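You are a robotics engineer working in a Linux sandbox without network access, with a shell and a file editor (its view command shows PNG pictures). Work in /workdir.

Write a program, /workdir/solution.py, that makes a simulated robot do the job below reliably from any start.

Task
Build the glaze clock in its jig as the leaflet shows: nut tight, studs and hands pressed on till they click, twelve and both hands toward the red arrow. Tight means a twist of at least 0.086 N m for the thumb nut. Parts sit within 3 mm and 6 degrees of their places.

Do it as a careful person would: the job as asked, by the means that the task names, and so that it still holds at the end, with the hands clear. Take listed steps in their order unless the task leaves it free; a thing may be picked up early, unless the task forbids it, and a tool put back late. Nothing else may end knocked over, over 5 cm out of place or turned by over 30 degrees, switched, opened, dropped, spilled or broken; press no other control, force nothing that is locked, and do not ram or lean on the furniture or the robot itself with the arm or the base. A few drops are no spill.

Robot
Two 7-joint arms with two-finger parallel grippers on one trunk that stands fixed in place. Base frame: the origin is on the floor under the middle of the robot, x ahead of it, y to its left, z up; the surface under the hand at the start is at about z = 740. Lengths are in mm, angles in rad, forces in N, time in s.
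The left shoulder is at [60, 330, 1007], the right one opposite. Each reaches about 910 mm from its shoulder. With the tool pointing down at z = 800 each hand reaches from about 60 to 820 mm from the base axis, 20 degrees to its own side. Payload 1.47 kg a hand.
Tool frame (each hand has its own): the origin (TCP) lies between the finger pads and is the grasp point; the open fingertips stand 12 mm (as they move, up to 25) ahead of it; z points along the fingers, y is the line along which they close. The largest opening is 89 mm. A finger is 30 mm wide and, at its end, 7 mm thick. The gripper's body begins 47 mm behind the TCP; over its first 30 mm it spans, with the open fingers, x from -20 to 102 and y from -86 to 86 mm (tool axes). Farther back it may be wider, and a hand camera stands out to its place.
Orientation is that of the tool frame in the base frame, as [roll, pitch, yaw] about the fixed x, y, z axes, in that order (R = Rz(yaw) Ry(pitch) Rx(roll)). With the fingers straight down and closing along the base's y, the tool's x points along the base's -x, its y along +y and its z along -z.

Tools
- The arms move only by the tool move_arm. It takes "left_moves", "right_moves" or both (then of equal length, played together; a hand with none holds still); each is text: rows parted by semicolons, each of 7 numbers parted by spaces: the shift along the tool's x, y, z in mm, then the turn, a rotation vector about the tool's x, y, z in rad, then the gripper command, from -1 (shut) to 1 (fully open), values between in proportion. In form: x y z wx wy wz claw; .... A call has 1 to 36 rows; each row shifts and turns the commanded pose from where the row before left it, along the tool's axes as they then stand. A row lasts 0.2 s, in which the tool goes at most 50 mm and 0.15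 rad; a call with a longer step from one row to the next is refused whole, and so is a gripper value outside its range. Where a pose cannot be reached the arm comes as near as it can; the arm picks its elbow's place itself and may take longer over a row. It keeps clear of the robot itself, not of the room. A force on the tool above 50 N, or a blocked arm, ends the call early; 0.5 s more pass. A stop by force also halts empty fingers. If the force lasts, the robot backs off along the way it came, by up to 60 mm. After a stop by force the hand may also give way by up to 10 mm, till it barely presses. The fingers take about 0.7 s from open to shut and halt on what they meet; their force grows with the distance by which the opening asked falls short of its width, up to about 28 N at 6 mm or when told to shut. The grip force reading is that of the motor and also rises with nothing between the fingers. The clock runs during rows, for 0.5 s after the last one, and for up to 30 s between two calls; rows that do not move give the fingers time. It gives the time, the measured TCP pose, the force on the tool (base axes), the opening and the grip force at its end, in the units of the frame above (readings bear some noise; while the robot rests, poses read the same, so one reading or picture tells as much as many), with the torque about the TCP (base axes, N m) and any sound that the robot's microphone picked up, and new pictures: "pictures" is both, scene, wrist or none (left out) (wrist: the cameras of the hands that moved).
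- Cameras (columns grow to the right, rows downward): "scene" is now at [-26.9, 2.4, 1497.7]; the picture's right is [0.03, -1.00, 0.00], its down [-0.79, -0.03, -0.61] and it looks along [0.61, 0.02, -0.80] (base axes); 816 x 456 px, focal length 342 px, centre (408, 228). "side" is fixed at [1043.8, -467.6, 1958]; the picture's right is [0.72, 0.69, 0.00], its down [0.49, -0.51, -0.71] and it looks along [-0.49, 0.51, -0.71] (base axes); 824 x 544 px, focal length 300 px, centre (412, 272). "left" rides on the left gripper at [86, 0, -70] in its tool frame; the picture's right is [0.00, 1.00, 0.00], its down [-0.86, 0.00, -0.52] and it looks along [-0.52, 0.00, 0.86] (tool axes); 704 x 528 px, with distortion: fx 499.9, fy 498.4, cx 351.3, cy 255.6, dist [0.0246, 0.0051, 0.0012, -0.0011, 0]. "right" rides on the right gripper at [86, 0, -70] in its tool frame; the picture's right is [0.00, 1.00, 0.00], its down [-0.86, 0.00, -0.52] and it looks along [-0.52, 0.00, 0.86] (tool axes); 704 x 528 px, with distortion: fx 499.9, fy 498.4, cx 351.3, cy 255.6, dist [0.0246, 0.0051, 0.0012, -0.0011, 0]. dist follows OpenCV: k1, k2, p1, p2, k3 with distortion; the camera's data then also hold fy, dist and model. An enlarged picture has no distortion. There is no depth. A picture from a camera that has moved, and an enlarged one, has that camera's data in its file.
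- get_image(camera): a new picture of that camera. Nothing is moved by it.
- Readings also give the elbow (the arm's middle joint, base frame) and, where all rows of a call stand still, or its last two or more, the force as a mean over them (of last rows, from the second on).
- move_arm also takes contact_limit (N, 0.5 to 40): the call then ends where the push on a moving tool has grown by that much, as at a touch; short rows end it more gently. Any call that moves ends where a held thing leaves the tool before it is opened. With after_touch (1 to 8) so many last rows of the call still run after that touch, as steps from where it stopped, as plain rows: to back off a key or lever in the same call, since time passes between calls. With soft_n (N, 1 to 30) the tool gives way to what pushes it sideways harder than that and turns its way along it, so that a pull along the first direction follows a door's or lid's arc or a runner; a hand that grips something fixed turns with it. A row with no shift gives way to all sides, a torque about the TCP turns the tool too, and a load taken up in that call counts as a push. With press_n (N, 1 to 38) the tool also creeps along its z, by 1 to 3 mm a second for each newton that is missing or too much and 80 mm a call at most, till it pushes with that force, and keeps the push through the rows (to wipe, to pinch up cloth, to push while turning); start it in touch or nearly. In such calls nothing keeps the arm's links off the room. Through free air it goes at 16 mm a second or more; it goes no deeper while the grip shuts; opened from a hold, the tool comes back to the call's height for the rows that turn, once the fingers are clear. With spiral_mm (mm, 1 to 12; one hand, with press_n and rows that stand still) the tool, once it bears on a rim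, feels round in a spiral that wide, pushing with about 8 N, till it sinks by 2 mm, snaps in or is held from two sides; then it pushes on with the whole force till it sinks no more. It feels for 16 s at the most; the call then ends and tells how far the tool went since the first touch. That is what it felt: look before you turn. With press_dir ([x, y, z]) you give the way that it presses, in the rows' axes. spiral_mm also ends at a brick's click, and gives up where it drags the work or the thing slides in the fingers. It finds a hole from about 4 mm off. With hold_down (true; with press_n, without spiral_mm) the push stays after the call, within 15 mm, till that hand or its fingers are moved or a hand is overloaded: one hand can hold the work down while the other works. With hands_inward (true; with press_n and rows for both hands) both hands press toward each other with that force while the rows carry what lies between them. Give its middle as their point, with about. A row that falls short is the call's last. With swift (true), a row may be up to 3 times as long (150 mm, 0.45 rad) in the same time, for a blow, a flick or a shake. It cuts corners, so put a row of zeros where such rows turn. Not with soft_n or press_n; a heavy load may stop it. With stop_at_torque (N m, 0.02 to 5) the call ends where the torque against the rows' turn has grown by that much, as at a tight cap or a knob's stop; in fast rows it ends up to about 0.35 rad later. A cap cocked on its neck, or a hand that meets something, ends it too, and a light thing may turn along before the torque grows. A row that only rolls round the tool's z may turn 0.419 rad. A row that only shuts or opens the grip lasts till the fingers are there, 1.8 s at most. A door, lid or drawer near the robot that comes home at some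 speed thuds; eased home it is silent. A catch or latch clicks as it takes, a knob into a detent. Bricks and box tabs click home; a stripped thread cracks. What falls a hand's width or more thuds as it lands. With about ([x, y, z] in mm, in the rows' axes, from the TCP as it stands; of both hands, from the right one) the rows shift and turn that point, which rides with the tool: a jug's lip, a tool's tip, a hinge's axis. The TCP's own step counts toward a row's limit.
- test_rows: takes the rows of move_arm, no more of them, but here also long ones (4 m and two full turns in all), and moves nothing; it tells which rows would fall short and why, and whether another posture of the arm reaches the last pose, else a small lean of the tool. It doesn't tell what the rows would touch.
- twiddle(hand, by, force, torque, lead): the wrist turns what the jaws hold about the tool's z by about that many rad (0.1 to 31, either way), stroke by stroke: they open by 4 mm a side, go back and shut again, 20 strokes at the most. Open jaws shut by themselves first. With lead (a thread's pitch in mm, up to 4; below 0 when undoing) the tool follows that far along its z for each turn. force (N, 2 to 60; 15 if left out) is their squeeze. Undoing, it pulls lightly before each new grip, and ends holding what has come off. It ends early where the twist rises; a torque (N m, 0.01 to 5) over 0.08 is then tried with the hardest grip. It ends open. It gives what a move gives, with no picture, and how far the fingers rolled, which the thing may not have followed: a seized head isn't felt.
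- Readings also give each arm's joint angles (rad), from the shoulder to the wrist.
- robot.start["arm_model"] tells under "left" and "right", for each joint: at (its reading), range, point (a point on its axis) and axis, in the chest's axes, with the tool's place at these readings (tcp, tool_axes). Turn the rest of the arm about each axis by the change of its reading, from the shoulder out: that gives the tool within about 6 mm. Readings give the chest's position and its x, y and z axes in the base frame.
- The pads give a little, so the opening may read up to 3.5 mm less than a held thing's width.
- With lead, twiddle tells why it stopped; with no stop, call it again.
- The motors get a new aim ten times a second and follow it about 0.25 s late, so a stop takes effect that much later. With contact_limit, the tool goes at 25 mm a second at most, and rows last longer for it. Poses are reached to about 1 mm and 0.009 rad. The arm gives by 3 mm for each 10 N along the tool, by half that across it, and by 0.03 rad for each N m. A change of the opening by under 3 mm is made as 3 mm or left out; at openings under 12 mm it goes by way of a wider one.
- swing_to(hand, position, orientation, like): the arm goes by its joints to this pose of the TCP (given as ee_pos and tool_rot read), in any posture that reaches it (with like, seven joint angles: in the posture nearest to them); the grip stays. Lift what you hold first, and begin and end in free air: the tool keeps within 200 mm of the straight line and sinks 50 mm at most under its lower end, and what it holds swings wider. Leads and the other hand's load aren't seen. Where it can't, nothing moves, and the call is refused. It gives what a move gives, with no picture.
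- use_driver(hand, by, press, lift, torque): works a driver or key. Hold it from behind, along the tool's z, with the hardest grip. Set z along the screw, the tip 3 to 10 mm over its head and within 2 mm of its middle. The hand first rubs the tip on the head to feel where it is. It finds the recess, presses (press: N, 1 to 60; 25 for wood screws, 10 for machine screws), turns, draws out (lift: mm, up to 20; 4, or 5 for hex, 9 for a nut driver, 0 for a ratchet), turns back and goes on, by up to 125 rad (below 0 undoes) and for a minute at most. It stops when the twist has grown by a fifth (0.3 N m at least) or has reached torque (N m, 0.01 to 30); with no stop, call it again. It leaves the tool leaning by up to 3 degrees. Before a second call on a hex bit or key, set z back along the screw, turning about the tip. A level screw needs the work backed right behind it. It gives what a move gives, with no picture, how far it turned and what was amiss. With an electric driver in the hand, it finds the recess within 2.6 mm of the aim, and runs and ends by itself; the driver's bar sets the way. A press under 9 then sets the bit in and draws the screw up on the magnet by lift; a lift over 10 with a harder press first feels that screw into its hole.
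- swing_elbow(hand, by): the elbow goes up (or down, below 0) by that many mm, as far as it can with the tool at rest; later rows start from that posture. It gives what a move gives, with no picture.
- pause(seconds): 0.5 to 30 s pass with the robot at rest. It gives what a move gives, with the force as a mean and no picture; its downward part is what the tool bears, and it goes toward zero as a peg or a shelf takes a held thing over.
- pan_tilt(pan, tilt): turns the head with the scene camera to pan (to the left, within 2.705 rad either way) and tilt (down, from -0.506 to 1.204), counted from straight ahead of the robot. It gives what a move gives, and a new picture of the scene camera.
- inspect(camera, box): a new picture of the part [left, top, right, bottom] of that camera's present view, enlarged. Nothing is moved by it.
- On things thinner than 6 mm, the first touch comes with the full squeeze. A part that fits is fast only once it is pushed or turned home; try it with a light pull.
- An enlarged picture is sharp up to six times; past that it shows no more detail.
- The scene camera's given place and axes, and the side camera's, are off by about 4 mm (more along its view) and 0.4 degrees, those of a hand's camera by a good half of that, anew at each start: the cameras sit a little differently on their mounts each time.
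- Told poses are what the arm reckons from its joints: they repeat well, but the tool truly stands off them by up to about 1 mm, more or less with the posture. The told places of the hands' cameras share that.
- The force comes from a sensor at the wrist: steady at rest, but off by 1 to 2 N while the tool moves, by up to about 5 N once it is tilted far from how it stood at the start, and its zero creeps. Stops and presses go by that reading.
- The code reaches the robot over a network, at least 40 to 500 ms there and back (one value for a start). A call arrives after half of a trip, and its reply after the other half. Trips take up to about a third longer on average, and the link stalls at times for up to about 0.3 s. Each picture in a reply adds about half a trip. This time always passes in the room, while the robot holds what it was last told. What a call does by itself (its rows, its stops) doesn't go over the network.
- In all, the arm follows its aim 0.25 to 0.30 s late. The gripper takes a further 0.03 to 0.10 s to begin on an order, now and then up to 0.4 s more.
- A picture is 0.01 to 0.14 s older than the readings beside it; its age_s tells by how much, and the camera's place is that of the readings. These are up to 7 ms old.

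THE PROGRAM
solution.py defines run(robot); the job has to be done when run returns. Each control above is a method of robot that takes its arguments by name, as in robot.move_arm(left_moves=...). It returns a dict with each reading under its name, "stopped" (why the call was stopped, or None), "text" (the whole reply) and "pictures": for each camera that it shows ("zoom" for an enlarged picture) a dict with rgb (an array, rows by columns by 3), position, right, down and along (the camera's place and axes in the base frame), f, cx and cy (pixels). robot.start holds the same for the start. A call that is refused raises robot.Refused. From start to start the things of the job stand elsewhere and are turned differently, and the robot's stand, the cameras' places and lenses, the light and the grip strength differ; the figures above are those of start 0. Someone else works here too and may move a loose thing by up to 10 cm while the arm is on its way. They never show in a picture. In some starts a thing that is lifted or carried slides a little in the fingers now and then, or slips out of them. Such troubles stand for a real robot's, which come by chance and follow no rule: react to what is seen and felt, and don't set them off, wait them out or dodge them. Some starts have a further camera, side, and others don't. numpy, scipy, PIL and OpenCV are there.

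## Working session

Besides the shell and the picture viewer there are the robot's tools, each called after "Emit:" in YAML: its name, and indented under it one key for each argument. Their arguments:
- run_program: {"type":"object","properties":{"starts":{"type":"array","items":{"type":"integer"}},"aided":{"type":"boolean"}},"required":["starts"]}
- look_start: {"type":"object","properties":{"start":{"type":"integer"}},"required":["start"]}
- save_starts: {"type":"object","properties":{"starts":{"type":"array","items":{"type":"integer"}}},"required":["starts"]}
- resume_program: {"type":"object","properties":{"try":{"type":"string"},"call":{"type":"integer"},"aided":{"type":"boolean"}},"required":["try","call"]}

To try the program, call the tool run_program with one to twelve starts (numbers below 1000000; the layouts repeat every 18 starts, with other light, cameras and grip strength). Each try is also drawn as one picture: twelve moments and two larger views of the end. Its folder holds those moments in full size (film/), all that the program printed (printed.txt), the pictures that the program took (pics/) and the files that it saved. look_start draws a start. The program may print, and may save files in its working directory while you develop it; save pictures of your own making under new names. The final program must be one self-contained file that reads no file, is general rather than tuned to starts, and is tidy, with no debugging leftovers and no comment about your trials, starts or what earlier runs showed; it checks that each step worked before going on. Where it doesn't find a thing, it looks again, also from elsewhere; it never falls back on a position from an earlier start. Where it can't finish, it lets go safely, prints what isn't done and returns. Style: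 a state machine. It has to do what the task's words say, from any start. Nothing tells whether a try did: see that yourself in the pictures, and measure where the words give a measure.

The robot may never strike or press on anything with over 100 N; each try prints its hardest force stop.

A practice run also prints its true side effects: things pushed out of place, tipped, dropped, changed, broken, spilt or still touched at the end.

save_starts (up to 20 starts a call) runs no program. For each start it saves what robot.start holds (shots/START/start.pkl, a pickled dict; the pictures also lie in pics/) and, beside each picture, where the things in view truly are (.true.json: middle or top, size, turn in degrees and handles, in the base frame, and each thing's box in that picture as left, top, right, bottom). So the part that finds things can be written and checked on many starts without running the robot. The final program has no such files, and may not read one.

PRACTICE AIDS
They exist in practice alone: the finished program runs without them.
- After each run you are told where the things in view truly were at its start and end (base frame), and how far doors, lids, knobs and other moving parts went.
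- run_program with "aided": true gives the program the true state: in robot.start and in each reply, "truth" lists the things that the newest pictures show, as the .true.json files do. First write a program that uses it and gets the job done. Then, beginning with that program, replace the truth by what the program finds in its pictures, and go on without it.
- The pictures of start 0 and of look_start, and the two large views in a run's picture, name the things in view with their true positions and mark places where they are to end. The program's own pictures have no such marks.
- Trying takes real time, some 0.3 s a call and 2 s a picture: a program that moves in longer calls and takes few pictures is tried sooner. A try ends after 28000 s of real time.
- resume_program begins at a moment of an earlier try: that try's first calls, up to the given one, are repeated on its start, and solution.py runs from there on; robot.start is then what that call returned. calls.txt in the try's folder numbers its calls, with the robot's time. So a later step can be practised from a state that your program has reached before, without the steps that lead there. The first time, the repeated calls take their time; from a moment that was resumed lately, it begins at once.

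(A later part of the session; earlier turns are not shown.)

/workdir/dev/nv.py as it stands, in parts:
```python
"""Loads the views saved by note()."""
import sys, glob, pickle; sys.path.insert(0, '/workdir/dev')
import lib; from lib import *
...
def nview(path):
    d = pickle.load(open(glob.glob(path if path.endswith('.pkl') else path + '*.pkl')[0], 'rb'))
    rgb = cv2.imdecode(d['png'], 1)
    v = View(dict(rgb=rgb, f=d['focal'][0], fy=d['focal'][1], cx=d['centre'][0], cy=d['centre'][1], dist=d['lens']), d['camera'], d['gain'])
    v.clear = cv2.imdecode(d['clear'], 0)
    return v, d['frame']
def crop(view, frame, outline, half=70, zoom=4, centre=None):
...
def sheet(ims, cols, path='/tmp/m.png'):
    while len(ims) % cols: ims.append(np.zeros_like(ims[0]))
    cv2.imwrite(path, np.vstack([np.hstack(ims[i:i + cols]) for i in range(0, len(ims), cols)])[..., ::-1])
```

Emit:
run_program:
  starts: [87,88,89,90,91,92,93,94,95,96,97,98]

```text
start 87: the program ran to its end; ended at 1347 s after 726 calls; force stops 0; side effects: none; picture: runs/031_start87/film.png
truly, at the start (base frame, mm): clock movement middle [509.0, 153.0, 765.0], turned 96.0 degrees; clock face middle [572.0, 396.0, 750.0], turned -174.0 degrees; brass washer middle [512.0, -114.0, 759.0], turned -85.0 degrees; thumb nut middle [517.0, -160.0, 762.0], turned -85.0 degrees; hour stud middle [756.0, -282.0, 748.0], turned 128.0 degrees; hour stud middle [489.0, 62.0, 748.0], turned -100.0 degrees; hour stud middle [444.0, -79.0, 748.0], turned 9.0 degrees; hour stud middle [533.0, -310.0, 748.0], turned 43.0 degrees; hour stud middle [447.0, -269.0, 748.0], turned -173.0 degrees; hour stud middle [409.0, -184.0, 748.0], turned 131.0 degrees; hour stud middle [642.0, -397.0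, 748.0], turned -26.0 degrees; hour stud middle [605.0, -35.0, 748.0], turned -54.0 degrees; hour stud middle [639.0, 142.0, 748.0], turned -133.0 degrees; hour stud middle [652.0, -70.0, 748.0], turned -115.0 degrees; hour stud middle [763.0, -194.0, 748.0], turned -97.0 degrees; hour stud middle [718.0, -79.0, 748.0], turned 151.0 degrees
truly, at the end (base frame, mm): clock movement middle [624.0, 50.0, 777.0], turned -89.0 degrees; clock face middle [616.0, 49.0, 778.0], turned -89.0 degrees; brass washer middle [616.0, 50.0, 775.0], turned -77.0 degrees; thumb nut middle [615.0, 50.0, 780.0], turned -81.0 degrees; hour stud middle [677.0, 50.0, 779.0], turned 78.0 degrees; hour stud middle [669.0, 20.0, 779.0], turned -78.0 degrees; hour stud middle [647.0, -3.0, 779.0], turned 21.0 degrees; hour stud middle [616.0, -12.0, 779.0], turned -127.0 degrees; hour stud middle [586.0, -4.0, 779.0], turned -17.0 degrees; hour stud middle [563.0, 18.0, 779.0], turned 133.0 degrees; hour stud middle [555.0, 49.0, 779.0], turned 85.0 degrees; hour stud middle [562.0, 79.0, 779.0], turned 67.0 degrees; hour stud middle [584.0, 102.0, 779.0], turned 38.0 degrees; hour stud middle [614.0, 110.0, 779.0], turned 33.0 degrees; hour stud middle [645.0, 103.0, 779.0], turned 162.0 degrees; hour stud middle [668.0, 81.0, 779.0], turned 125.0 degrees
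The clock is built.

start 88: the program ran to its end; ended at 1671 s after 810 calls; force stops 0; side effects: none; picture: runs/031_start88/film.png
truly, at the start (base frame, mm): clock movement middle [406.0, 18.0, 765.0], turned -102.0 degrees; clock face middle [469.0, 235.0, 750.0], turned 14.0 degrees; brass washer middle [472.0, -177.0, 759.0], turned -92.0 degrees; thumb nut middle [471.0, -223.0, 762.0], turned -92.0 degrees; hour stud middle [674.0, -382.0, 748.0], turned -43.0 degrees; hour stud middle [420.0, -73.0, 748.0], turned 8.0 degrees; hour stud middle [418.0, -97.0, 748.0], turned 142.0 degrees; hour stud middle [579.0, -413.0, 748.0], turned -118.0 degrees; hour stud middle [421.0, -365.0, 748.0], turned 8.0 degrees; hour stud middle [591.0, -84.0, 750.0], turned -96.0 degrees; hour stud middle [615.0, -84.0, 748.0], turned 101.0 degrees; hour stud middle [370.0, -61.0, 748.0], turned 147.0 degrees; hour stud middle [525.0, -138.0, 748.0], turned -111.0 degrees; hour stud middle [549.0, -104.0, 748.0], turned -142.0 degrees; hour stud middle [362.0, -251.0, 748.0], turned -69.0 degrees; hour stud middle [662.0, -130.0, 750.0], turned -167.0 degrees
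truly, at the end (base frame, mm): clock movement middle [574.0, 0.0, 777.0], turned -89.0 degrees; clock face middle [566.0, 0.0, 778.0], turned -91.0 degrees; brass washer middle [565.0, 0.0, 775.0], turned -80.0 degrees; thumb nut middle [565.0, 0.0, 780.0], turned -84.0 degrees; hour stud middle [627.0, -2.0, 779.0], turned 100.0 degrees; hour stud middle [618.0, -32.0, 779.0], turned 48.0 degrees; hour stud middle [595.0, -54.0, 779.0], turned 23.0 degrees; hour stud middle [564.0, -61.0, 779.0], turned 10.0 degrees; hour stud middle [534.0, -52.0, 779.0], turned -41.0 degrees; hour stud middle [512.0, -30.0, 779.0], turned 144.0 degrees; hour stud middle [505.0, 1.0, 779.0], turned 98.0 degrees; hour stud middle [513.0, 31.0, 779.0], turned 12.0 degrees; hour stud middle [536.0, 53.0, 779.0], turned 40.0 degrees; hour stud middle [567.0, 61.0, 779.0], turned -11.0 degrees; hour stud middle [597.0, 52.0, 779.0], turned 142.0 degrees; hour stud middle [619.0, 29.0, 779.0], turned 168.0 degrees
The clock is built.

start 89: the program ran to its end; ended at 3410 s after 321 calls; force stops 0; side effects: none; picture: runs/031_start89/film.png
truly, at the start (base frame, mm): clock movement middle [357.0, 70.0, 765.0], turned -70.0 degrees; clock face middle [437.0, 328.0, 750.0], turned -141.0 degrees; brass washer middle [425.0, -76.0, 759.0], turned -90.0 degrees; thumb nut middle [425.0, -122.0, 762.0], turned -90.0 degrees; hour stud middle [446.0, -295.0, 750.0], turned -4.0 degrees; hour stud middle [523.0, 10.0, 748.0], turned 105.0 degrees; hour stud middle [635.0, -1.0, 748.0], turned 31.0 degrees; hour stud middle [423.0, -6.0, 748.0], turned -72.0 degrees; hour stud middle [305.0, -167.0, 748.0], turned -118.0 degrees; hour stud middle [475.0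, -295.0, 748.0], turned -121.0 degrees; hour stud middle [642.0, -274.0, 748.0], turned 140.0 degrees; hour stud middle [464.0, -15.0, 748.0], turned 48.0 degrees; hour stud middle [628.0, -188.0, 748.0], turned 163.0 degrees; hour stud middle [394.0, 113.0, 748.0], turned -19.0 degrees; hour stud middle [325.0, -115.0, 748.0], turned -148.0 degrees; hour stud middle [291.0, -26.0, 748.0], turned -39.0 degrees
truly, at the end (base frame, mm): clock movement middle [524.0, 100.0, 777.0], turned -90.0 degrees; clock face middle [515.0, 101.0, 778.0], turned -97.0 degrees; thumb nut middle [516.0, 100.0, 780.0], turned 132.0 degrees; hour stud middle [446.0, -295.0, 750.0], turned -4.0 degrees; hour stud middle [355.0, 8.0, 748.0], turned 64.0 degrees; hour stud middle [635.0, -1.0, 748.0], turned 31.0 degrees; hour stud middle [406.0, 15.0, 748.0], turned -85.0 degrees; hour stud middle [305.0, -167.0, 748.0], turned -118.0 degrees; hour stud middle [475.0, -295.0, 748.0], turned -121.0 degrees; hour stud middle [642.0, -274.0, 748.0], turned 140.0 degrees; hour stud middle [346.0, 186.0, 748.0], turned 109.0 degrees; hour stud middle [628.0, -188.0, 748.0], turned 163.0 degrees; hour stud middle [348.0, 109.0, 748.0], turned 42.0 degrees; hour stud middle [325.0, -115.0, 748.0], turned -148.0 degrees; hour stud middle [291.0, -26.0, 748.0], turned -39.0 degrees; hour hand middle [439.0, -168.0, 762.0], turned -90.0 degrees
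Not fitted: nut, red stud, orange stud, yellow stud, green stud, teal stud, blue stud, purple stud, pink stud, white stud, tan stud, brown stud, black stud, hour hand, minute hand; the nut does not come tight.

start 90: the program ran to its end; ended at 1374 s after 683 calls; force stops 0; side effects: none; picture: runs/031_start90/film.png
truly, at the start (base frame, mm): clock movement middle [555.0, 107.0, 765.0], turned -121.0 degrees; clock face middle [586.0, 340.0, 750.0], turned 55.0 degrees; brass washer middle [530.0, -213.0, 759.0], turned -95.0 degrees; thumb nut middle [526.0, -259.0, 762.0], turned -95.0 degrees; hour stud middle [678.0, 97.0, 748.0], turned -52.0 degrees; hour stud middle [735.0, -367.0, 748.0], turned -39.0 degrees; hour stud middle [738.0, -327.0, 748.0], turned -161.0 degrees; hour stud middle [684.0, -369.0, 748.0], turned -144.0 degrees; hour stud middle [468.0, 98.0, 748.0], turned -19.0 degrees; hour stud middle [570.0, -415.0, 748.0], turned 82.0 degrees; hour stud middle [648.0, -429.0, 748.0], turned -56.0 degrees; hour stud middle [546.0, -136.0, 748.0], turned -74.0 degrees; hour stud middle [493.0, -29.0, 748.0], turned 150.0 degrees; hour stud middle [405.0, -320.0, 748.0], turned 147.0 degrees; hour stud middle [771.0, -129.0, 748.0], turned 87.0 degrees; hour stud middle [524.0, -107.0, 748.0], turned 59.0 degrees
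truly, at the end (base frame, mm): clock movement middle [624.0, 0.0, 777.0], turned -89.0 degrees; clock face middle [616.0, -1.0, 778.0], turned -89.0 degrees; brass washer middle [616.0, 0.0, 775.0], turned -78.0 degrees; thumb nut middle [615.0, 0.0, 780.0], turned -83.0 degrees; hour stud middle [677.0, 1.0, 779.0], turned 79.0 degrees; hour stud middle [669.0, -30.0, 779.0], turned 50.0 degrees; hour stud middle [648.0, -53.0, 779.0], turned 44.0 degrees; hour stud middle [617.0, -62.0, 779.0], turned -23.0 degrees; hour stud middle [587.0, -54.0, 779.0], turned -40.0 degrees; hour stud middle [564.0, -32.0, 779.0], turned 132.0 degrees; hour stud middle [555.0, -2.0, 779.0], turned 82.0 degrees; hour stud middle [562.0, 29.0, 779.0], turned 55.0 degrees; hour stud middle [584.0, 51.0, 779.0], turned -107.0 degrees; hour stud middle [614.0, 60.0, 779.0], turned 7.0 degrees; hour stud middle [645.0, 53.0, 779.0], turned 141.0 degrees; hour stud middle [668.0, 31.0, 779.0], turned 97.0 degrees
The clock is built.

start 91: the program ran to its end; ended at 1532 s after 762 calls; force stops 0; side effects: none; picture: runs/031_start91/film.png
truly, at the start (base frame, mm): clock movement middle [508.0, 308.0, 765.0], turned -69.0 degrees; clock face middle [699.0, 441.0, 750.0], turned -73.0 degrees; brass washer middle [575.0, -73.0, 759.0], turned -92.0 degrees; thumb nut middle [573.0, -119.0, 762.0], turned -92.0 degrees; hour stud middle [592.0, -35.0, 748.0], turned -36.0 degrees; hour stud middle [811.0, -116.0, 748.0], turned 131.0 degrees; hour stud middle [721.0, -362.0, 748.0], turned -49.0 degrees; hour stud middle [640.0, -258.0, 748.0], turned 96.0 degrees; hour stud middle [675.0, 0.0, 748.0], turned 47.0 degrees; hour stud middle [522.0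, -97.0, 748.0], turned -45.0 degrees; hour stud middle [692.0, -300.0, 748.0], turned 14.0 degrees; hour stud middle [792.0, 102.0, 748.0], turned 50.0 degrees; hour stud middle [512.0, 60.0, 748.0], turned -96.0 degrees; hour stud middle [759.0, -295.0, 748.0], turned -82.0 degrees; hour stud middle [623.0, 193.0, 751.0], turned -69.0 degrees; hour stud middle [814.0, 95.0, 748.0], turned -164.0 degrees
truly, at the end (base frame, mm): clock movement middle [674.0, 100.0, 777.0], turned -89.0 degrees; clock face middle [666.0, 100.0, 778.0], turned -89.0 degrees; brass washer middle [665.0, 100.0, 775.0], turned -54.0 degrees; thumb nut middle [665.0, 100.0, 780.0], turned -86.0 degrees; hour stud middle [727.0, 101.0, 779.0], turned 80.0 degrees; hour stud middle [719.0, 71.0, 779.0], turned 54.0 degrees; hour stud middle [698.0, 48.0, 779.0], turned 47.0 degrees; hour stud middle [667.0, 39.0, 779.0], turned -9.0 degrees; hour stud middle [637.0, 46.0, 779.0], turned -125.0 degrees; hour stud middle [614.0, 68.0, 779.0], turned 128.0 degrees; hour stud middle [605.0, 98.0, 779.0], turned 103.0 degrees; hour stud middle [612.0, 129.0, 779.0], turned 111.0 degrees; hour stud middle [634.0, 152.0, 779.0], turned 24.0 degrees; hour stud middle [665.0, 161.0, 779.0], turned 10.0 degrees; hour stud middle [695.0, 153.0, 779.0], turned -53.0 degrees; hour stud middle [718.0, 131.0, 779.0], turned 166.0 degrees
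The clock is built.

start 92: the program ran to its end; ended at 1411 s after 788 calls; force stops 0; side effects: none; picture: runs/031_start92/film.png
truly, at the start (base frame, mm): clock movement middle [328.0, 127.0, 765.0], turned -12.0 degrees; clock face middle [506.0, 310.0, 750.0], turned 7.0 degrees; brass washer middle [353.0, -102.0, 759.0], turned -92.0 degrees; thumb nut middle [351.0, -148.0, 762.0], turned -92.0 degrees; hour stud middle [303.0, -156.0, 748.0], turned -15.0 degrees; hour stud middle [583.0, 50.0, 750.0], turned 22.0 degrees; hour stud middle [473.0, -37.0, 748.0], turned 60.0 degrees; hour stud middle [620.0, -294.0, 748.0], turned 94.0 degrees; hour stud middle [439.0, -71.0, 748.0], turned 27.0 degrees; hour stud middle [567.0, -234.0, 748.0], turned -124.0 degrees; hour stud middle [321.0, -38.0, 748.0], turned 4.0 degrees; hour stud middle [306.0, -183.0, 748.0], turned 39.0 degrees; hour stud middle [567.0, -78.0, 748.0], turned -141.0 degrees; hour stud middle [307.0, -371.0, 748.0], turned -86.0 degrees; hour stud middle [306.0, -80.0, 748.0], turned 91.0 degrees; hour stud middle [307.0, 34.0, 748.0], turned -110.0 degrees
truly, at the end (base frame, mm): clock movement middle [473.0, 51.0, 777.0], turned -90.0 degrees; clock face middle [464.0, 51.0, 778.0], turned -91.0 degrees; brass washer middle [464.0, 51.0, 775.0], turned -108.0 degrees; thumb nut middle [464.0, 51.0, 780.0], turned -94.0 degrees; hour stud middle [525.0, 50.0, 779.0], turned 80.0 degrees; hour stud middle [516.0, 20.0, 779.0], turned -134.0 degrees; hour stud middle [494.0, -2.0, 779.0], turned -15.0 degrees; hour stud middle [463.0, -10.0, 779.0], turned -10.0 degrees; hour stud middle [433.0, -1.0, 779.0], turned -42.0 degrees; hour stud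 middle [411.0, 22.0, 779.0], turned 111.0 degrees; hour stud middle [403.0, 52.0, 779.0], turned 63.0 degrees; hour stud middle [412.0, 83.0, 779.0], turned 52.0 degrees; hour stud middle [434.0, 105.0, 779.0], turned 19.0 degrees; hour stud middle [465.0, 112.0, 779.0], turned -11.0 degrees; hour stud middle [495.0, 103.0, 779.0], turned 142.0 degrees; hour stud middle [517.0, 81.0, 779.0], turned 114.0 degrees
The clock is built.

start 93: the program ran to its end; ended at 1163 s after 645 calls; force stops 0; side effects: none; picture: runs/031_start93/film.png
truly, at the start (base frame, mm): clock movement middle [395.0, 215.0, 765.0], turned 12.0 degrees; clock face middle [582.0, 185.0, 750.0], turned -99.0 degrees; brass washer middle [475.0, -176.0, 759.0], turned -90.0 degrees; thumb nut middle [475.0, -222.0, 762.0], turned -90.0 degrees; hour stud middle [617.0, -452.0, 748.0], turned 44.0 degrees; hour stud middle [350.0, -374.0, 748.0], turned 147.0 degrees; hour stud middle [563.0, -379.0, 748.0], turned 60.0 degrees; hour stud middle [697.0, -3.0, 748.0], turned 139.0 degrees; hour stud middle [555.0, -208.0, 748.0], turned -145.0 degrees; hour stud middle [660.0, -429.0, 748.0], turned -28.0 degrees; hour stud middle [417.0, -364.0, 748.0], turned -26.0 degrees; hour stud middle [385.0, -179.0, 748.0], turned 17.0 degrees; hour stud middle [433.0, -124.0, 748.0], turned 137.0 degrees; hour stud middle [488.0, -110.0, 748.0], turned 24.0 degrees; hour stud middle [722.0, -252.0, 748.0], turned 106.0 degrees; hour stud middle [372.0, -106.0, 748.0], turned -29.0 degrees
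truly, at the end (base frame, mm): clock movement middle [574.0, 0.0, 777.0], turned -89.0 degrees; clock face middle [565.0, 0.0, 778.0], turned -91.0 degrees; brass washer middle [565.0, 0.0, 775.0], turned -79.0 degrees; thumb nut middle [565.0, 0.0, 780.0], turned -80.0 degrees; hour stud middle [626.0, -1.0, 779.0], turned 87.0 degrees; hour stud middle [618.0, -31.0, 779.0], turned 67.0 degrees; hour stud middle [595.0, -53.0, 779.0], turned 22.0 degrees; hour stud middle [565.0, -61.0, 779.0], turned 3.0 degrees; hour stud middle [534.0, -52.0, 779.0], turned -118.0 degrees; hour stud middle [512.0, -30.0, 779.0], turned 120.0 degrees; hour stud middle [504.0, 1.0, 779.0], turned 94.0 degrees; hour stud middle [513.0, 31.0, 779.0], turned 40.0 degrees; hour stud middle [535.0, 53.0, 779.0], turned 27.0 degrees; hour stud middle [566.0, 61.0, 779.0], turned -4.0 degrees; hour stud middle [596.0, 53.0, 779.0], turned 109.0 degrees; hour stud middle [618.0, 30.0, 779.0], turned 96.0 degrees
The clock is built.

start 94: the program ran to its end; ended at 1383 s after 748 calls; force stops 0; side effects: none; picture: runs/031_start94/film.png
truly, at the start (base frame, mm): clock movement middle [503.0, 33.0, 765.0], turned 4.0 degrees; clock face middle [591.0, 429.0, 750.0], turned -152.0 degrees; brass washer middle [561.0, -94.0, 759.0], turned -90.0 degrees; thumb nut middle [561.0, -140.0, 762.0], turned -90.0 degrees; hour stud middle [445.0, -109.0, 748.0], turned -112.0 degrees; hour stud middle [672.0, -340.0, 748.0], turned 45.0 degrees; hour stud middle [606.0, -278.0, 748.0], turned 110.0 degrees; hour stud middle [794.0, 45.0, 748.0], turned -123.0 degrees; hour stud middle [494.0, -59.0, 748.0], turned -63.0 degrees; hour stud middle [664.0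, -87.0, 750.0], turned 163.0 degrees; hour stud middle [625.0, -3.0, 748.0], turned 58.0 degrees; hour stud middle [768.0, -54.0, 748.0], turned -152.0 degrees; hour stud middle [602.0, 227.0, 748.0], turned 162.0 degrees; hour stud middle [785.0, -172.0, 748.0], turned -155.0 degrees; hour stud middle [818.0, -217.0, 748.0], turned 91.0 degrees; hour stud middle [708.0, -2.0, 748.0], turned 11.0 degrees
truly, at the end (base frame, mm): clock movement middle [674.0, 100.0, 777.0], turned -89.0 degrees; clock face middle [665.0, 100.0, 778.0], turned -91.0 degrees; brass washer middle [665.0, 100.0, 775.0], turned -67.0 degrees; thumb nut middle [665.0, 100.0, 780.0], turned -82.0 degrees; hour stud middle [726.0, 99.0, 779.0], turned 76.0 degrees; hour stud middle [717.0, 69.0, 779.0], turned 49.0 degrees; hour stud middle [695.0, 47.0, 779.0], turned 17.0 degrees; hour stud middle [664.0, 40.0, 779.0], turned 137.0 degrees; hour stud middle [634.0, 48.0, 779.0], turned 159.0 degrees; hour stud middle [612.0, 71.0, 779.0], turned -54.0 degrees; hour stud middle [604.0, 102.0, 779.0], turned 97.0 degrees; hour stud middle [613.0, 132.0, 779.0], turned 48.0 degrees; hour stud middle [635.0, 154.0, 779.0], turned 19.0 degrees; hour stud middle [666.0, 161.0, 779.0], turned 29.0 degrees; hour stud middle [696.0, 153.0, 779.0], turned 138.0 degrees; hour stud middle [718.0, 130.0, 779.0], turned -60.0 degrees
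The clock is built.

start 95: the program ran to its end; ended at 1503 s after 724 calls; force stops 0; side effects: none; picture: runs/031_start95/film.png
truly, at the start (base frame, mm): clock movement middle [450.0, -47.0, 765.0], turned -120.0 degrees; clock face middle [613.0, 150.0, 750.0], turned -175.0 degrees; brass washer middle [525.0, -226.0, 759.0], turned -90.0 degrees; thumb nut middle [525.0, -272.0, 762.0], turned -90.0 degrees; hour stud middle [622.0, -454.0, 748.0], turned -109.0 degrees; hour stud middle [606.0, -281.0, 748.0], turned 82.0 degrees; hour stud middle [447.0, -99.0, 748.0], turned 64.0 degrees; hour stud middle [459.0, -319.0, 748.0], turned -26.0 degrees; hour stud middle [737.0, -66.0, 748.0], turned 175.0 degrees; hour stud middle [551.0, -418.0, 748.0], turned 97.0 degrees; hour stud middle [614.0, -149.0, 748.0], turned 154.0 degrees; hour stud middle [467.0, -204.0, 748.0], turned 31.0 degrees; hour stud middle [437.0, 40.0, 748.0], turned 162.0 degrees; hour stud middle [450.0, -232.0, 748.0], turned 99.0 degrees; hour stud middle [725.0, -178.0, 748.0], turned -158.0 degrees; hour stud middle [454.0, -263.0, 748.0], turned -23.0 degrees
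truly, at the end (base frame, mm): clock movement middle [624.0, -50.0, 777.0], turned -89.0 degrees; clock face middle [615.0, -49.0, 778.0], turned -90.0 degrees; brass washer middle [615.0, -50.0, 775.0], turned -76.0 degrees; thumb nut middle [615.0, -50.0, 780.0], turned -83.0 degrees; hour stud middle [676.0, -49.0, 779.0], turned -94.0 degrees; hour stud middle [668.0, -80.0, 779.0], turned 55.0 degrees; hour stud middle [615.0, -110.0, 779.0], turned 7.0 degrees; hour stud middle [585.0, -102.0, 779.0], turned -94.0 degrees; hour stud middle [562.0, -80.0, 779.0], turned -69.0 degrees; hour stud middle [562.0, -19.0, 779.0], turned -160.0 degrees; hour stud middle [615.0, 12.0, 779.0], turned -12.0 degrees; hour stud middle [668.0, -19.0, 779.0], turned -82.0 degrees; hour hand middle [629.0, -50.0, 790.0], turned -90.0 degrees; minute hand middle [637.0, -50.0, 800.0], turned -90.0 degrees; fittings board middle [545.0, -295.0, 751.0], turned -90.0 degrees
The clock is built.

start 96: the program ran to its end; ended at 1388 s after 695 calls; force stops 0; side effects: none; picture: runs/031_start96/film.png
truly, at the start (base frame, mm): clock movement middle [301.0, 191.0, 765.0], turned 142.0 degrees; clock face middle [453.0, 262.0, 750.0], turned -178.0 degrees; brass washer middle [389.0, -135.0, 759.0], turned -88.0 degrees; thumb nut middle [390.0, -181.0, 762.0], turned -88.0 degrees; hour stud middle [282.0, 53.0, 748.0], turned 162.0 degrees; hour stud middle [246.0, -99.0, 748.0], turned 82.0 degrees; hour stud middle [344.0, -199.0, 748.0], turned -45.0 degrees; hour stud middle [624.0, 43.0, 748.0], turned -53.0 degrees; hour stud middle [358.0, -125.0, 748.0], turned 46.0 degrees; hour stud middle [305.0, -25.0, 748.0], turned 41.0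 degrees; hour stud middle [560.0, -396.0, 748.0], turned 14.0 degrees; hour stud middle [533.0, -333.0, 748.0], turned -90.0 degrees; hour stud middle [328.0, 67.0, 749.0], turned 163.0 degrees; hour stud middle [441.0, -371.0, 748.0], turned -167.0 degrees; hour stud middle [572.0, -43.0, 748.0], turned -67.0 degrees; hour stud middle [403.0, -82.0, 748.0], turned -31.0 degrees
truly, at the end (base frame, mm): clock movement middle [475.0, 49.0, 777.0], turned -90.0 degrees; clock face middle [465.0, 49.0, 778.0], turned -91.0 degrees; brass washer middle [466.0, 49.0, 775.0], turned -56.0 degrees; thumb nut middle [466.0, 49.0, 780.0], turned -89.0 degrees; hour stud middle [526.0, 47.0, 779.0], turned 124.0 degrees; hour stud middle [518.0, 17.0, 779.0], turned 65.0 degrees; hour stud middle [495.0, -5.0, 779.0], turned 39.0 degrees; hour stud middle [464.0, -12.0, 779.0], turned 5.0 degrees; hour stud middle [434.0, -3.0, 779.0], turned -36.0 degrees; hour stud middle [412.0, 20.0, 779.0], turned 130.0 degrees; hour stud middle [404.0, 50.0, 779.0], turned 83.0 degrees; hour stud middle [413.0, 81.0, 779.0], turned 51.0 degrees; hour stud middle [436.0, 102.0, 779.0], turned 76.0 degrees; hour stud middle [467.0, 110.0, 779.0], turned 19.0 degrees; hour stud middle [497.0, 101.0, 779.0], turned 177.0 degrees; hour stud middle [519.0, 78.0, 779.0], turned 99.0 degrees
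The clock is built.

start 97: the program ran to its end; ended at 1374 s after 775 calls; force stops 0; side effects: none; picture: runs/031_start97/film.png
truly, at the start (base frame, mm): clock movement middle [419.0, 205.0, 765.0], turned -30.0 degrees; clock face middle [569.0, 314.0, 750.0], turned -2.0 degrees; brass washer middle [398.0, -156.0, 759.0], turned -90.0 degrees; thumb nut middle [398.0, -202.0, 762.0], turned -90.0 degrees; hour stud middle [366.0, 9.0, 748.0], turned 10.0 degrees; hour stud middle [592.0, -35.0, 750.0], turned 97.0 degrees; hour stud middle [353.0, -320.0, 748.0], turned 20.0 degrees; hour stud middle [462.0, -55.0, 748.0], turned -137.0 degrees; hour stud middle [383.0, 119.0, 748.0], turned 171.0 degrees; hour stud middle [348.0, -93.0, 748.0], turned -71.0 degrees; hour stud middle [646.0, -364.0, 748.0], turned -36.0 degrees; hour stud middle [649.0, -59.0, 748.0], turned -6.0 degrees; hour stud middle [311.0, 143.0, 748.0], turned 97.0 degrees; hour stud middle [349.0, -216.0, 748.0], turned 41.0 degrees; hour stud middle [421.0, -35.0, 749.0], turned -115.0 degrees; hour stud middle [410.0, -120.0, 748.0], turned 140.0 degrees
truly, at the end (base frame, mm): clock movement middle [524.0, 50.0, 777.0], turned -88.0 degrees; clock face middle [515.0, 50.0, 778.0], turned -91.0 degrees; brass washer middle [515.0, 50.0, 775.0], turned -96.0 degrees; thumb nut middle [515.0, 50.0, 780.0], turned -89.0 degrees; hour stud middle [576.0, 49.0, 779.0], turned 83.0 degrees; hour stud middle [568.0, 19.0, 779.0], turned 46.0 degrees; hour stud middle [545.0, -3.0, 779.0], turned 16.0 degrees; hour stud middle [514.0, -11.0, 779.0], turned 83.0 degrees; hour stud middle [484.0, -3.0, 779.0], turned -42.0 degrees; hour stud middle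 [462.0, 20.0, 779.0], turned 109.0 degrees; hour stud middle [454.0, 51.0, 779.0], turned 96.0 degrees; hour stud middle [463.0, 81.0, 779.0], turned 69.0 degrees; hour stud middle [485.0, 103.0, 779.0], turned 34.0 degrees; hour stud middle [516.0, 111.0, 779.0], turned -12.0 degrees; hour stud middle [546.0, 102.0, 779.0], turned -6.0 degrees; hour stud middle [568.0, 80.0, 779.0], turned 162.0 degrees
The clock is built.

start 98: the program ran to its end; ended at 1538 s after 714 calls; force stops 0; side effects: none; picture: runs/031_start98/film.png
truly, at the start (base frame, mm): clock movement middle [498.0, 242.0, 765.0], turned -23.0 degrees; clock face middle [668.0, 399.0, 750.0], turned -155.0 degrees; brass washer middle [541.0, -61.0, 759.0], turned -88.0 degrees; thumb nut middle [543.0, -107.0, 762.0], turned -88.0 degrees; hour stud middle [585.0, -21.0, 748.0], turned 146.0 degrees; hour stud middle [496.0, -46.0, 748.0], turned -2.0 degrees; hour stud middle [447.0, -122.0, 748.0], turned 89.0 degrees; hour stud middle [521.0, -352.0, 748.0], turned 133.0 degrees; hour stud middle [508.0, 38.0, 748.0], turned 8.0 degrees; hour stud middle [796.0, 107.0, 748.0], turned 146.0 degrees; hour stud middle [783.0, -127.0, 748.0], turned -107.0 degrees; hour stud middle [717.0, -327.0, 748.0], turned -35.0 degrees; hour stud middle [624.0, -140.0, 750.0], turned 157.0 degrees; hour stud middle [811.0, -276.0, 748.0], turned 143.0 degrees; hour stud middle [777.0, -250.0, 748.0], turned -45.0 degrees; hour stud middle [617.0, -62.0, 748.0], turned 111.0 degrees
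truly, at the end (base frame, mm): clock movement middle [674.0, 100.0, 777.0], turned -88.0 degrees; clock face middle [666.0, 100.0, 778.0], turned -89.0 degrees; brass washer middle [665.0, 100.0, 775.0], turned -68.0 degrees; thumb nut middle [665.0, 100.0, 780.0], turned -77.0 degrees; hour stud middle [727.0, 101.0, 779.0], turned 103.0 degrees; hour stud middle [719.0, 70.0, 779.0], turned 64.0 degrees; hour stud middle [697.0, 47.0, 779.0], turned 42.0 degrees; hour stud middle [667.0, 39.0, 779.0], turned 15.0 degrees; hour stud middle [636.0, 46.0, 779.0], turned 157.0 degrees; hour stud middle [613.0, 68.0, 779.0], turned 93.0 degrees; hour stud middle [605.0, 99.0, 779.0], turned -117.0 degrees; hour stud middle [612.0, 129.0, 779.0], turned 49.0 degrees; hour stud middle [634.0, 152.0, 779.0], turned 72.0 degrees; hour stud middle [665.0, 161.0, 779.0], turned -25.0 degrees; hour stud middle [695.0, 153.0, 779.0], turned 143.0 degrees; hour stud middle [718.0, 131.0, 779.0], turned -176.0 degrees
The clock is built.
```

```bash
cd /workdir; cp solution.py dev/solution_031.py; python dev/sum.py 031 8 | cut -c1-170
```

```text
031_start87 t=1346.6 shifts=9 rubs=3 faceyaw=[-0.009]..[0.015] hands=['[0.015, 0.001, -0.002]']
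  L511 t670.8 TAKE_STUD green stud: the green stud is no longer where it was
031_start88 t=1671.1 shifts=11 rubs=3 faceyaw=[-0.006]..[-0.023] hands=['[-0.023, 0.003, -0.002]']
  L107 t101.1 TAKE_STUD blue stud: the fingers met something beside the blue stud
  L164 t207.6 TAKE_STUD blue stud: the fingers met something beside the blue stud
  L177 t222.6 SEARCH blue stud
  L282 t329.0 SEARCH blue stud
031_start89 t=3409.7 shifts=3 rubs=4 faceyaw=[-0.008]..[-0.111] hands=[]
  L258 t252.7 SET_ON nut: w 8 (right hand): the held thing left the tool; the commanded pose is now the measured one
  L259 t252.7 SET_ON nut: the right arm was stopped in row 8 (right hand): the held thing left the tool; the commanded pose is now th
  L305 t631.6 TIGHTEN_NUT nut: the nut does not come tight
  L331 t972.0 TIGHTEN_NUT nut: the nut does not come tight
  L357 t1320.2 TIGHTEN_NUT nut: the nut does not come tight
  L383 t1663.2 TIGHTEN_NUT nut: the nut does not come tight
  L411 t2012.9 TIGHTEN_NUT nut: the nut does not come tight
  L437 t2358.4 TIGHTEN_NUT nut: the nut does not come tight
031_start90 t=1373.9 shifts=5 rubs=5 faceyaw=[0.002]..[0.025] hands=['[0.025, -0.001, -0.006]']
031_start91 t=1532.1 shifts=10 rubs=2 faceyaw=[0.003]..[0.022] hands=['[0.022, 0.006, -0.004]']
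031_start92 t=1410.6 shifts=11 rubs=15 faceyaw=[-0.011]..[-0.018] hands=['[-0.018, -0.009, -0.005]']
  L1098 t1275.6 PRESS_HOME black stud: heard: pop
  L1113 t1279.8 PUSH_HOME red stud
  L1137 t1294.3 PUSH_HOME brown stud
  L1159 t1304.8 PUSH_HOME black stud
031_start93 t=1162.5 shifts=4 rubs=1 faceyaw=[-0.003]..[-0.011] hands=['[-0.011, -0.006, -0.002]']
031_start94 t=1383.0 shifts=9 rubs=5 faceyaw=[-0.008]..[-0.018] hands=['[-0.018, 0.005, -0.005]']
031_start95 t=1502.4 shifts=10 rubs=8 faceyaw=[-0.002]..[0.003] hands=['[0.003, -0.005, 0.002]']
  L122 t106.1 TAKE_STUD purple stud: the purple stud is no longer where it was
031_start96 t=1387.5 shifts=8 rubs=16 faceyaw=[-0.004]..[-0.024] hands=['[-0.024, 0.0, -0.009]']
  L209 t337.4 TAKE_STUD red stud: the red stud is no longer where it was
  L218 t341.2 SEARCH red stud
031_start97 t=1374.3 shifts=11 rubs=5 faceyaw=[-0.01]..[-0.011] hands=['[-0.011, -0.003, -0.005]']
  L156 t130.1 SET_ON face: w 34 (left hand): the held thing left the tool; the commanded pose is now the measured one
  L157 t130.1 SET_ON face: the left arm was stopped in row 34 (left hand): the held thing left the tool; the commanded pose is now the
  L340 t425.0 SEARCH orange stud
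  L552 t639.2 TAKE_STUD green stud: the green stud is no longer where it was
  L859 t953.9 TAKE_STUD pink stud: the fingers met something beside the pink stud
031_start98 t=1538.2 shifts=7 rubs=1 faceyaw=[-0.004]..[0.015] hands=['[0.015, -0.009, 0.008]']
```

```bash
cd /workdir && L=runs/031_start89/log.txt; n=$(grep -n "== LOCATE washer" $L | head -1 | cut -d: -f1); sed -n "$n,+85p" $L | cut -c1-260
```

```text
== LOCATE washer
   195.3 l move11  p[300.2, 530.2, 959.9] w88.7 F[-0.2, -0.2, -0.1] q[2.3, -0.7, 1.4] e202 
   199.2 l swin  p[300.0, 530.2, 960.4] w88.7 F[-0.1, -0.4, 0.0] q[-0.0, -0.0, 1.1] e3 
   202.6 r move12  p[394.3, -96.7, 838.5] w88.7 F[-0.2, 0.0, -0.1] q[0.7, 0.4, 0.2] e31 
n019_located_washer at [424.4 -76.4 758. ]
      saw orange stud [350.2  10.5 748. ] axis [ 0.87 -0.5  -0.03] merit 0.95 score 1.73
      saw green stud [426.6  -5.6 748. ] axis [-0.99 -0.1  -0.03] merit 0.96 score 1.61
      saw brown stud [ 327.2 -119.4  748. ] axis [-0.47  0.88 -0.03] merit 0.94 score 1.47
== TAKE_FITTING washer
      grip for washer cost 0.0 -> 0.0 room 5.3 right slide 0.0 width 24.0 gap 10.0 lean 0.00 roll 0.00
   205.4 r move4  p[425.4, -76.8, 811.0] w62.1 F[-0.1, 0.2, -0.1] q[0.8, -0.3, 0.7] e52 
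n020_take_washer share 0.95/59 at [424.8 -76.5 758. ]
      moved by [ 0.39 -0.1   0.  ]
   207.4 r move1  p[425.1, -76.3, 810.8] w34.0 F[-0.1, 0.4, 0.0] q[0.8, -0.3, 0.7] e52 
   208.6 r move1  p[425.2, -76.5, 801.0] w34.0 F[0.3, 0.0, 0.2] q[0.8, -0.3, 0.6] e57 
   210.9 r move7 {'contact_limit': 5.0} p[425.6, -76.8, 780.1] w34.0 F[0.2, 0.0, 0.2] q[0.7, -0.4, 0.6] e66 
   212.2 r move1  p[425.6, -76.8, 780.3] w24.0 F[0.1, 0.0, 0.2] q[0.7, -0.4, 0.6] e66 
== SET_ON washer
   215.9 r move14  p[516.3, 98.9, 836.4] w24.0 F[0.0, 0.3, -0.1] q[0.7, -0.5, 1.1] e83 
n021_held_washer share 0.96/47 at [515.7  98.6 813.8]
      held change [-0.69 -0.22 -0.1 ] [-0.    -0.005  0.   ]
      face shift [-0.7   0.51  0.46] share 0.89/186 yaw -0.008
      shaft [0.53 0.39 0.  ] share 0.92/51
   217.9 r move1  p[516.2, 101.0, 828.1] w24.0 F[-0.1, 0.4, -0.1] q[0.7, -0.5, 1.1] e83 
   220.5 r move11 {'contact_limit': 3} p[516.0, 100.8, 807.4] w24.0 F[-0.3, 0.2, -0.3] q[0.7, -0.6, 1.0] e85 stopped in row 9 (right hand): the force on the tool changed by as much as was asked; the commanded pose now lies on the row's line, as far along as th
      seat miss [ 0.26 -0.06  9.97]
   222.1 r move3 {'press_n': 5} p[516.5, 101.3, 807.5] w24.0 F[-1.6, -2.3, 7.0] q[0.7, -0.6, 1.0] e85 
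      seat miss [ 0.76  0.44 10.07]
      seat miss [ 0.76  0.44 10.07]
   223.6 r move3 {'press_n': 5} p[516.4, 101.2, 807.3] w24.0 F[-2.1, -1.9, 4.4] q[0.7, -0.6, 1.0] e85 
      seat miss [0.66 0.34 9.87]
      seat miss [0.66 0.34 9.87]
   225.1 r move3 {'press_n': 5} p[516.2, 101.2, 807.2] w24.0 F[-1.0, -2.5, 4.4] q[0.7, -0.6, 1.0] e85 
      seat miss [0.46 0.34 9.77]
      seat miss [0.46 0.34 9.77]
   226.6 r move3 {'press_n': 5} p[514.4, 100.9, 803.3] w24.0 F[2.1, -1.4, 0.3] q[0.7, -0.6, 1.0] e86 
      seat miss [-1.34  0.04  5.87]
      seat miss [-1.34  0.04  5.87]
   228.2 r move3 {'contact_limit': 3} p[514.4, 101.2, 798.9] w24.0 F[0.9, -0.8, 0.4] q[0.7, -0.6, 1.0] e86 stopped in row 3 (right hand): the force on the tool changed by as much as was asked; the commanded pose now lies on the row's line, as far along as the 
      seat miss [-1.34  0.34  1.47]
   229.4 r move1  p[513.2, 102.1, 799.1] w35.5 F[-0.2, 0.5, -0.2] q[0.7, -0.6, 1.0] e86 
   230.6 r move1  p[513.1, 101.3, 842.8] w35.5 F[0.0, -0.2, -0.5] q[0.7, -0.5, 1.1] e81 
== CHECK_PART washer
   232.2 r move1  p[514.5, 101.9, 850.4] w49.6 F[0.1, 0.3, -0.3] q[0.7, -0.5, 1.1] e80 
   233.3 r move1  p[514.5, 101.9, 850.5] w49.6 F[0.1, 0.1, -0.3] q[0.7, -0.5, 1.1] e80 
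   234.4 r move1  p[514.5, 101.0, 848.8] w49.6 F[0.2, 0.3, 0.0] q[0.7, -0.5, 1.1] e81 
      face shift [-0.38 -0.16 -0.17] share 0.90/211 yaw -0.006
      shaft [0.6  0.55 0.  ] share 0.93/61
n022_check_washer share 0.93/60 at [514.4 100.4 774.1]
      sits [-0.44 -0.27 -0.57] 0.000
== NEXT_PART washer
== LOCATE nut
   237.9 r move6  p[391.2, -138.3, 836.8] w88.4 F[-0.5, 0.2, -0.5] q[0.7, 0.5, 0.2] e45 
   239.7 r move1  p[390.2, -140.2, 836.9] w88.4 F[-0.3, 0.3, -0.5] q[0.7, 0.5, 0.2] e46 
   240.9 r move1  p[391.3, -139.9, 838.2] w88.4 F[-0.6, 0.5, -0.5] q[0.7, 0.5, 0.2] e45 
n023_located_nut at [ 424.2 -122.3  758. ]
      saw green stud [426.5  -5.3 748. ] axis [-1.   -0.05 -0.03] merit 0.96 score 1.76
      saw teal stud [ 299.6 -166.1  748. ] axis [ 0.97 -0.23 -0.03] merit 0.84 score 1.80
      saw brown stud [ 326.9 -119.4  748. ] axis [-0.47  0.88 -0.03] merit 0.94 score 1.49
== TAKE_FITTING nut
      grip for nut cost 0.0 -> 0.0 room 8.0 right slide 0.0 width 19.2 gap 10.0 lean 0.00 roll 0.00
   243.5 r move4  p[424.4, -122.6, 814.6] w57.6 F[-0.3, 0.0, -0.2] q[0.8, -0.2, 0.6] e31 
n024_take_nut share 0.65/68 at [ 424.3 -122.3  758. ]
      moved by [ 0.08 -0.    0.  ]
   245.3 r move1  p[424.5, -122.5, 815.0] w29.6 F[0.2, 0.3, -0.6] q[0.8, -0.2, 0.6] e30 
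   246.4 r move1  p[424.9, -122.4, 804.4] w29.6 F[0.2, 0.3, 0.1] q[0.8, -0.2, 0.6] e37 
   249.0 r move7 {'contact_limit': 5.0} p[424.6, -122.0, 784.6] w29.6 F[0.6, 0.5, -0.3] q[0.8, -0.3, 0.6] e53 
   250.3 r move1  p[424.6, -122.5, 784.5] w19.2 F[0.4, 0.1, -0.3] q[0.8, -0.3, 0.6] e53 
== SET_ON nut
   252.7 r move15  p[465.6, -23.5, 830.3] w0.0 F[0.3, -0.2, -0.2] q[0.8, -0.4, 0.8] e76 stopped in row 8 (right hand): the held thing left the tool; the commanded pose is now the measured one
!! the right arm was stopped in row 8 (right hand): the held thing left the tool; the commanded pose is now the measured one
== RECOVER nut
   253.8 r move1  p[465.4, -23.7, 870.0] w0.0 F[0.0, 0.1, 0.1] q[0.8, -0.3, 0.9] e65 
   257.9 r move12  p[301.1, -529.2, 959.5] w0.0 F[0.0, 0.1, 0.3] q[0.1, 0.1, 1.1] e23 
== NEXT_PART nut
== LOCATE nut
   262.1 r move13  p[435.5, -47.7, 819.8] w88.7 F[-0.3, -0.3, -0.4] q[0.7, -0.4, 0.2] e35 
n025_located_nut at [437.4 -12.8 740. ]
      saw green stud [409.6  16.6 748. ] axis [-0.96 -0.29 -0.03] merit 0.95 score 1.70
== TAKE_FITTING nut
      grip for nut cost 0.0 -> 0.0 room 6.8 right slide 0.0 width 19.2 gap 10.0 lean 0.00 roll 0.00
   265.0 r move5  p[438.2, -13.2, 796.0] w56.8 F[0.2, 0.2, -0.1] q[0.7, -0.4, 0.7] e72 
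n026_take_nut share 0.61/67 at [437.5 -12.6 740. ]
      moved by [0.12 0.23 0.  ]
   267.1 r move1  p[438.1, -13.2, 796.3] w28.7 F[0.4, 0.2, 0.1] q[0.7, -0.4, 0.7] e72 
   268.1 r move1  p[438.4, -13.0, 786.7] w28.7 F[0.0, 0.0, -0.2] q[0.7, -0.4, 0.7] e74 
```

```bash
cd /workdir && L=runs/031_start89/log.txt; sed -n "278,332p" $L | cut -c1-330; cat > /tmp/t2.py <<'EOF'
import sys,glob; sys.path.insert(0,'/workdir/dev')
from nv import *
ims=[]
for f in sorted(glob.glob('/workdir/runs/031_start89/n*nut.pkl'))[:8]+sorted(glob.glob('/workdir/runs/031_start87/n*nut.pkl')):
    v,fr=nview(f)
    if fr is None: continue
    im=crop(v,fr,None,50,3); cv2.putText(im,f[22:-4],(2,14),0,0.5,(255,0,0),1); ims.append(im)
sheet(ims,4)
EOF
python /tmp/t2.py
```

```text
   274.8 r move10  p[514.6, 100.5, 840.0] w20.1 F[0.3, 0.2, 0.0] q[0.6, -0.5, 1.1] e72 
n027_held_nut share 0.76/59 at [514.9 100.5 814.6]
      held change [ 0.22  0.25 -1.07] [-0.    -0.043  0.   ]
      face shift [0.25 0.33 0.18] share 0.88/188 yaw -0.007
      shaft [0.87 0.66 0.  ] share 0.88/52
   277.0 r move1  p[515.0, 100.9, 831.0] w20.1 F[0.2, 0.1, -0.1] q[0.6, -0.5, 1.0] e76 
   280.3 r move11 {'contact_limit': 3} p[514.4, 100.2, 802.5] w20.1 F[0.5, 0.2, 0.4] q[0.6, -0.5, 0.9] e77 stopped in row 11 (right hand): the force on the tool changed by as much as was asked; the commanded pose now lies on the row's line, as far along as the tool got
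      seat miss [ 0.14 -0.14  0.29]
   281.8 r move3 {'press_n': 4} p[513.6, 100.2, 802.4] w20.1 F[0.5, -0.8, 4.3] q[0.6, -0.5, 0.9] e77 
   283.5 r move1  p[513.4, 100.1, 802.3] w31.6 F[0.3, 0.2, -0.1] q[0.6, -0.5, 0.9] e77 
   285.4 r move1  p[512.9, 99.8, 843.4] w31.6 F[-0.1, -0.1, -0.1] q[0.6, -0.5, 1.0] e73 
== TIGHTEN_NUT nut
   287.3 r move1  p[515.2, 100.9, 841.1] w28.4 F[-0.1, 0.2, -0.2] q[0.6, -0.5, 1.1] e71 
   290.6 r move12 {'contact_limit': 5.0} p[516.1, 100.9, 804.3] w28.4 F[0.0, 0.2, 0.0] q[0.6, -0.5, 1.0] e73 
   330.3 r twid {'by': 12.566370614359172, 'force': 15, 'torque': 0.13, 'lead': 1.0} p[515.1, 100.2, 804.0] w29.6 F[-0.1, 0.2, 0.0] q[-0.3, 0.2, 0.9] e34 fingers rolled: 12.566 | strokes: 5
   331.4 r move1 {'contact_limit': 5.0} p[514.8, 101.2, 804.0] w29.6 F[0.4, -0.1, -0.1] q[-0.3, 0.2, 0.9] e35 
   379.2 r twid {'by': 12.566370614359172, 'force': 15, 'torque': 0.13, 'lead': 1.0} p[513.9, 100.6, 805.1] w29.6 F[0.3, -0.1, 0.1] q[-0.3, 0.3, 0.9] e44 fingers rolled: 12.566 | strokes: 5
   380.2 r move1 {'contact_limit': 5.0} p[515.0, 100.9, 805.0] w29.6 F[0.2, 0.1, 0.0] q[-0.3, 0.3, 0.9] e44 
   428.7 r twid {'by': 12.566370614359172, 'force': 15, 'torque': 0.13, 'lead': 1.0} p[513.5, 101.0, 805.6] w29.6 F[-0.1, 0.0, 0.0] q[-0.4, 0.3, 1.0] e46 fingers rolled: 12.566 | strokes: 5
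   429.8 r move1 {'contact_limit': 5.0} p[514.5, 101.1, 804.3] w29.6 F[0.1, 0.0, 0.2] q[-0.4, 0.3, 1.0] e46 
   477.3 r twid {'by': 12.566370614359172, 'force': 15, 'torque': 0.13, 'lead': 1.0} p[513.9, 100.9, 804.6] w29.6 F[0.2, 0.0, 0.0] q[-0.4, 0.3, 1.0] e47 fingers rolled: 12.566 | strokes: 5
   478.4 r move1 {'contact_limit': 5.0} p[514.9, 101.2, 804.8] w29.6 F[0.0, 0.1, 0.2] q[-0.4, 0.3, 1.0] e46 
   525.9 r twid {'by': 12.566370614359172, 'force': 15, 'torque': 0.13, 'lead': 1.0} p[514.4, 101.4, 804.8] w29.6 F[0.3, 0.3, -0.1] q[-0.4, 0.3, 1.0] e46 fingers rolled: 12.566 | strokes: 5
   527.0 r move1 {'contact_limit': 5.0} p[515.6, 100.3, 804.8] w29.6 F[0.2, 0.3, 0.1] q[-0.4, 0.3, 1.0] e46 
   574.2 r twid {'by': 12.566370614359172, 'force': 15, 'torque': 0.13, 'lead': 1.0} p[514.5, 100.3, 804.4] w29.2 F[0.3, 0.1, -0.1] q[-0.4, 0.3, 1.0] e47 fingers rolled: 12.566 | strokes: 5
   575.3 r move1 {'contact_limit': 5.0} p[515.4, 101.2, 804.5] w29.2 F[0.3, -0.1, 0.1] q[-0.4, 0.3, 1.0] e46 
   631.6 r twid {'by': 12.566370614359172, 'force': 15, 'torque': 0.13, 'lead': 1.0} p[515.7, 99.5, 803.9] w29.2 F[0.2, 0.2, -0.2] q[0.2, -0.2, 1.0] e28 fingers rolled: 12.566 | strokes: 6
!! the nut does not come tight
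== RECOVER nut
   632.8 r move1  p[515.2, 100.2, 844.6] w29.2 F[0.1, 0.3, 0.1] q[0.2, -0.2, 1.1] e27 
== NEXT_PART nut
== CHECK_PART nut
   634.4 r move1  p[514.8, 101.1, 855.3] w50.3 F[0.0, 0.1, -0.3] q[0.2, -0.2, 1.0] e27 
      face shift [ 0.04 -0.71 -0.13] share 0.90/215 yaw -0.017
      shaft [0.93 0.11 0.  ] share 0.97/39
n028_check_nut share 0.71/68 at [515.8  99.6 777.8]
      sits [ 0.27 -0.17  1.12] 0.000
== TIGHTEN_NUT nut
   636.6 r move1  p[515.4, 101.0, 839.8] w29.2 F[0.2, -0.2, -0.1] q[0.2, -0.2, 1.0] e29 
   639.9 r move12 {'contact_limit': 5.0} p[515.4, 99.9, 805.4] w29.2 F[0.2, 0.3, -0.1] q[0.2, -0.2, 0.9] e30 
   680.3 r twid {'by': 12.566370614359172, 'force': 15, 'torque': 0.13, 'lead': 1.0} p[514.9, 100.3, 805.2] w29.2 F[0.3, 0.2, -0.3] q[-0.4, 0.3, 0.9] e46 fingers rolled: 12.566 | strokes: 5
   681.4 r move1 {'contact_limit': 5.0} p[515.1, 99.0, 804.0] w29.2 F[0.1, 0.0, -0.3] q[-0.4, 0.3, 0.9] e46 
   728.6 r twid {'by': 12.566370614359172, 'force': 15, 'torque': 0.13, 'lead': 1.0} p[515.2, 99.3, 804.9] w29.2 F[0.3, 0.0, -0.1] q[-0.4, 0.3, 0.9] e46 fingers rolled: 12.566 | strokes: 5
   729.7 r move1 {'contact_limit': 5.0} p[515.2, 99.3, 804.9] w29.2 F[0.5, 0.0, -0.2] q[-0.4, 0.3, 0.9] e46 
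   777.5 r twid {'by': 12.566370614359172, 'force': 15, 'torque': 0.13, 'lead': 1.0} p[515.0, 99.1, 804.4] w29.2 F[0.5, 0.4, -0.1] q[-0.4, 0.3, 0.9] e47 fingers rolled: 12.566 | strokes: 5
   778.6 r move1 {'contact_limit': 5.0} p[515.1, 98.9, 804.2] w29.2 F[0.5, 0.3, -0.1] q[-0.4, 0.3, 0.9] e47 
   826.1 r twid {'by': 12.566370614359172, 'force': 15, 'torque': 0.13, 'lead': 1.0} p[515.3, 98.5, 804.3] w29.2 F[0.5, 0.4, -0.1] q[-0.4, 0.3, 0.9] e48 fingers rolled: 12.566 | strokes: 5
   827.2 r move1 {'contact_limit': 5.0} p[516.3, 99.8, 804.5] w29.2 F[0.5, 0.2, 0.1] q[-0.4, 0.3, 0.9] e48 
   875.1 r twid {'by': 12.566370614359172, 'force': 15, 'torque': 0.13, 'lead': 1.0} p[514.3, 99.2, 805.1] w29.2 F[0.6, 0.1, 0.2] q[-0.4, 0.3, 0.9] e47 fingers rolled: 12.566 | strokes: 5
   876.2 r move1 {'contact_limit': 5.0} p[515.3, 99.3, 804.0] w29.2 F[0.3, 0.2, 0.1] q[-0.4, 0.3, 0.9] e47 
   923.4 r twid {'by': 12.566370614359172, 'force': 15, 'torque': 0.13, 'lead': 1.0} p[515.3, 100.8, 804.4] w29.2 F[0.4, 0.6, 0.2] q[-0.4, 0.3, 0.9] e48 fingers rolled: 12.566 | strokes: 5
   924.5 r move1 {'contact_limit': 5.0} p[515.6, 99.5, 804.4] w29.2 F[0.3, 0.3, 0.4] q[-0.4, 0.3, 0.9] e47 
   972.0 r twid {'by': 12.566370614359172, 'force': 15, 'torque': 0.13, 'lead': 1.0} p[515.1, 98.7, 804.6] w29.2 F[0.2, 0.1, 0.0] q[-0.4, 0.3, 0.9] e47 fingers rolled: 12.566 | strokes: 5
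!! the nut does not come tight
== RECOVER nut
```

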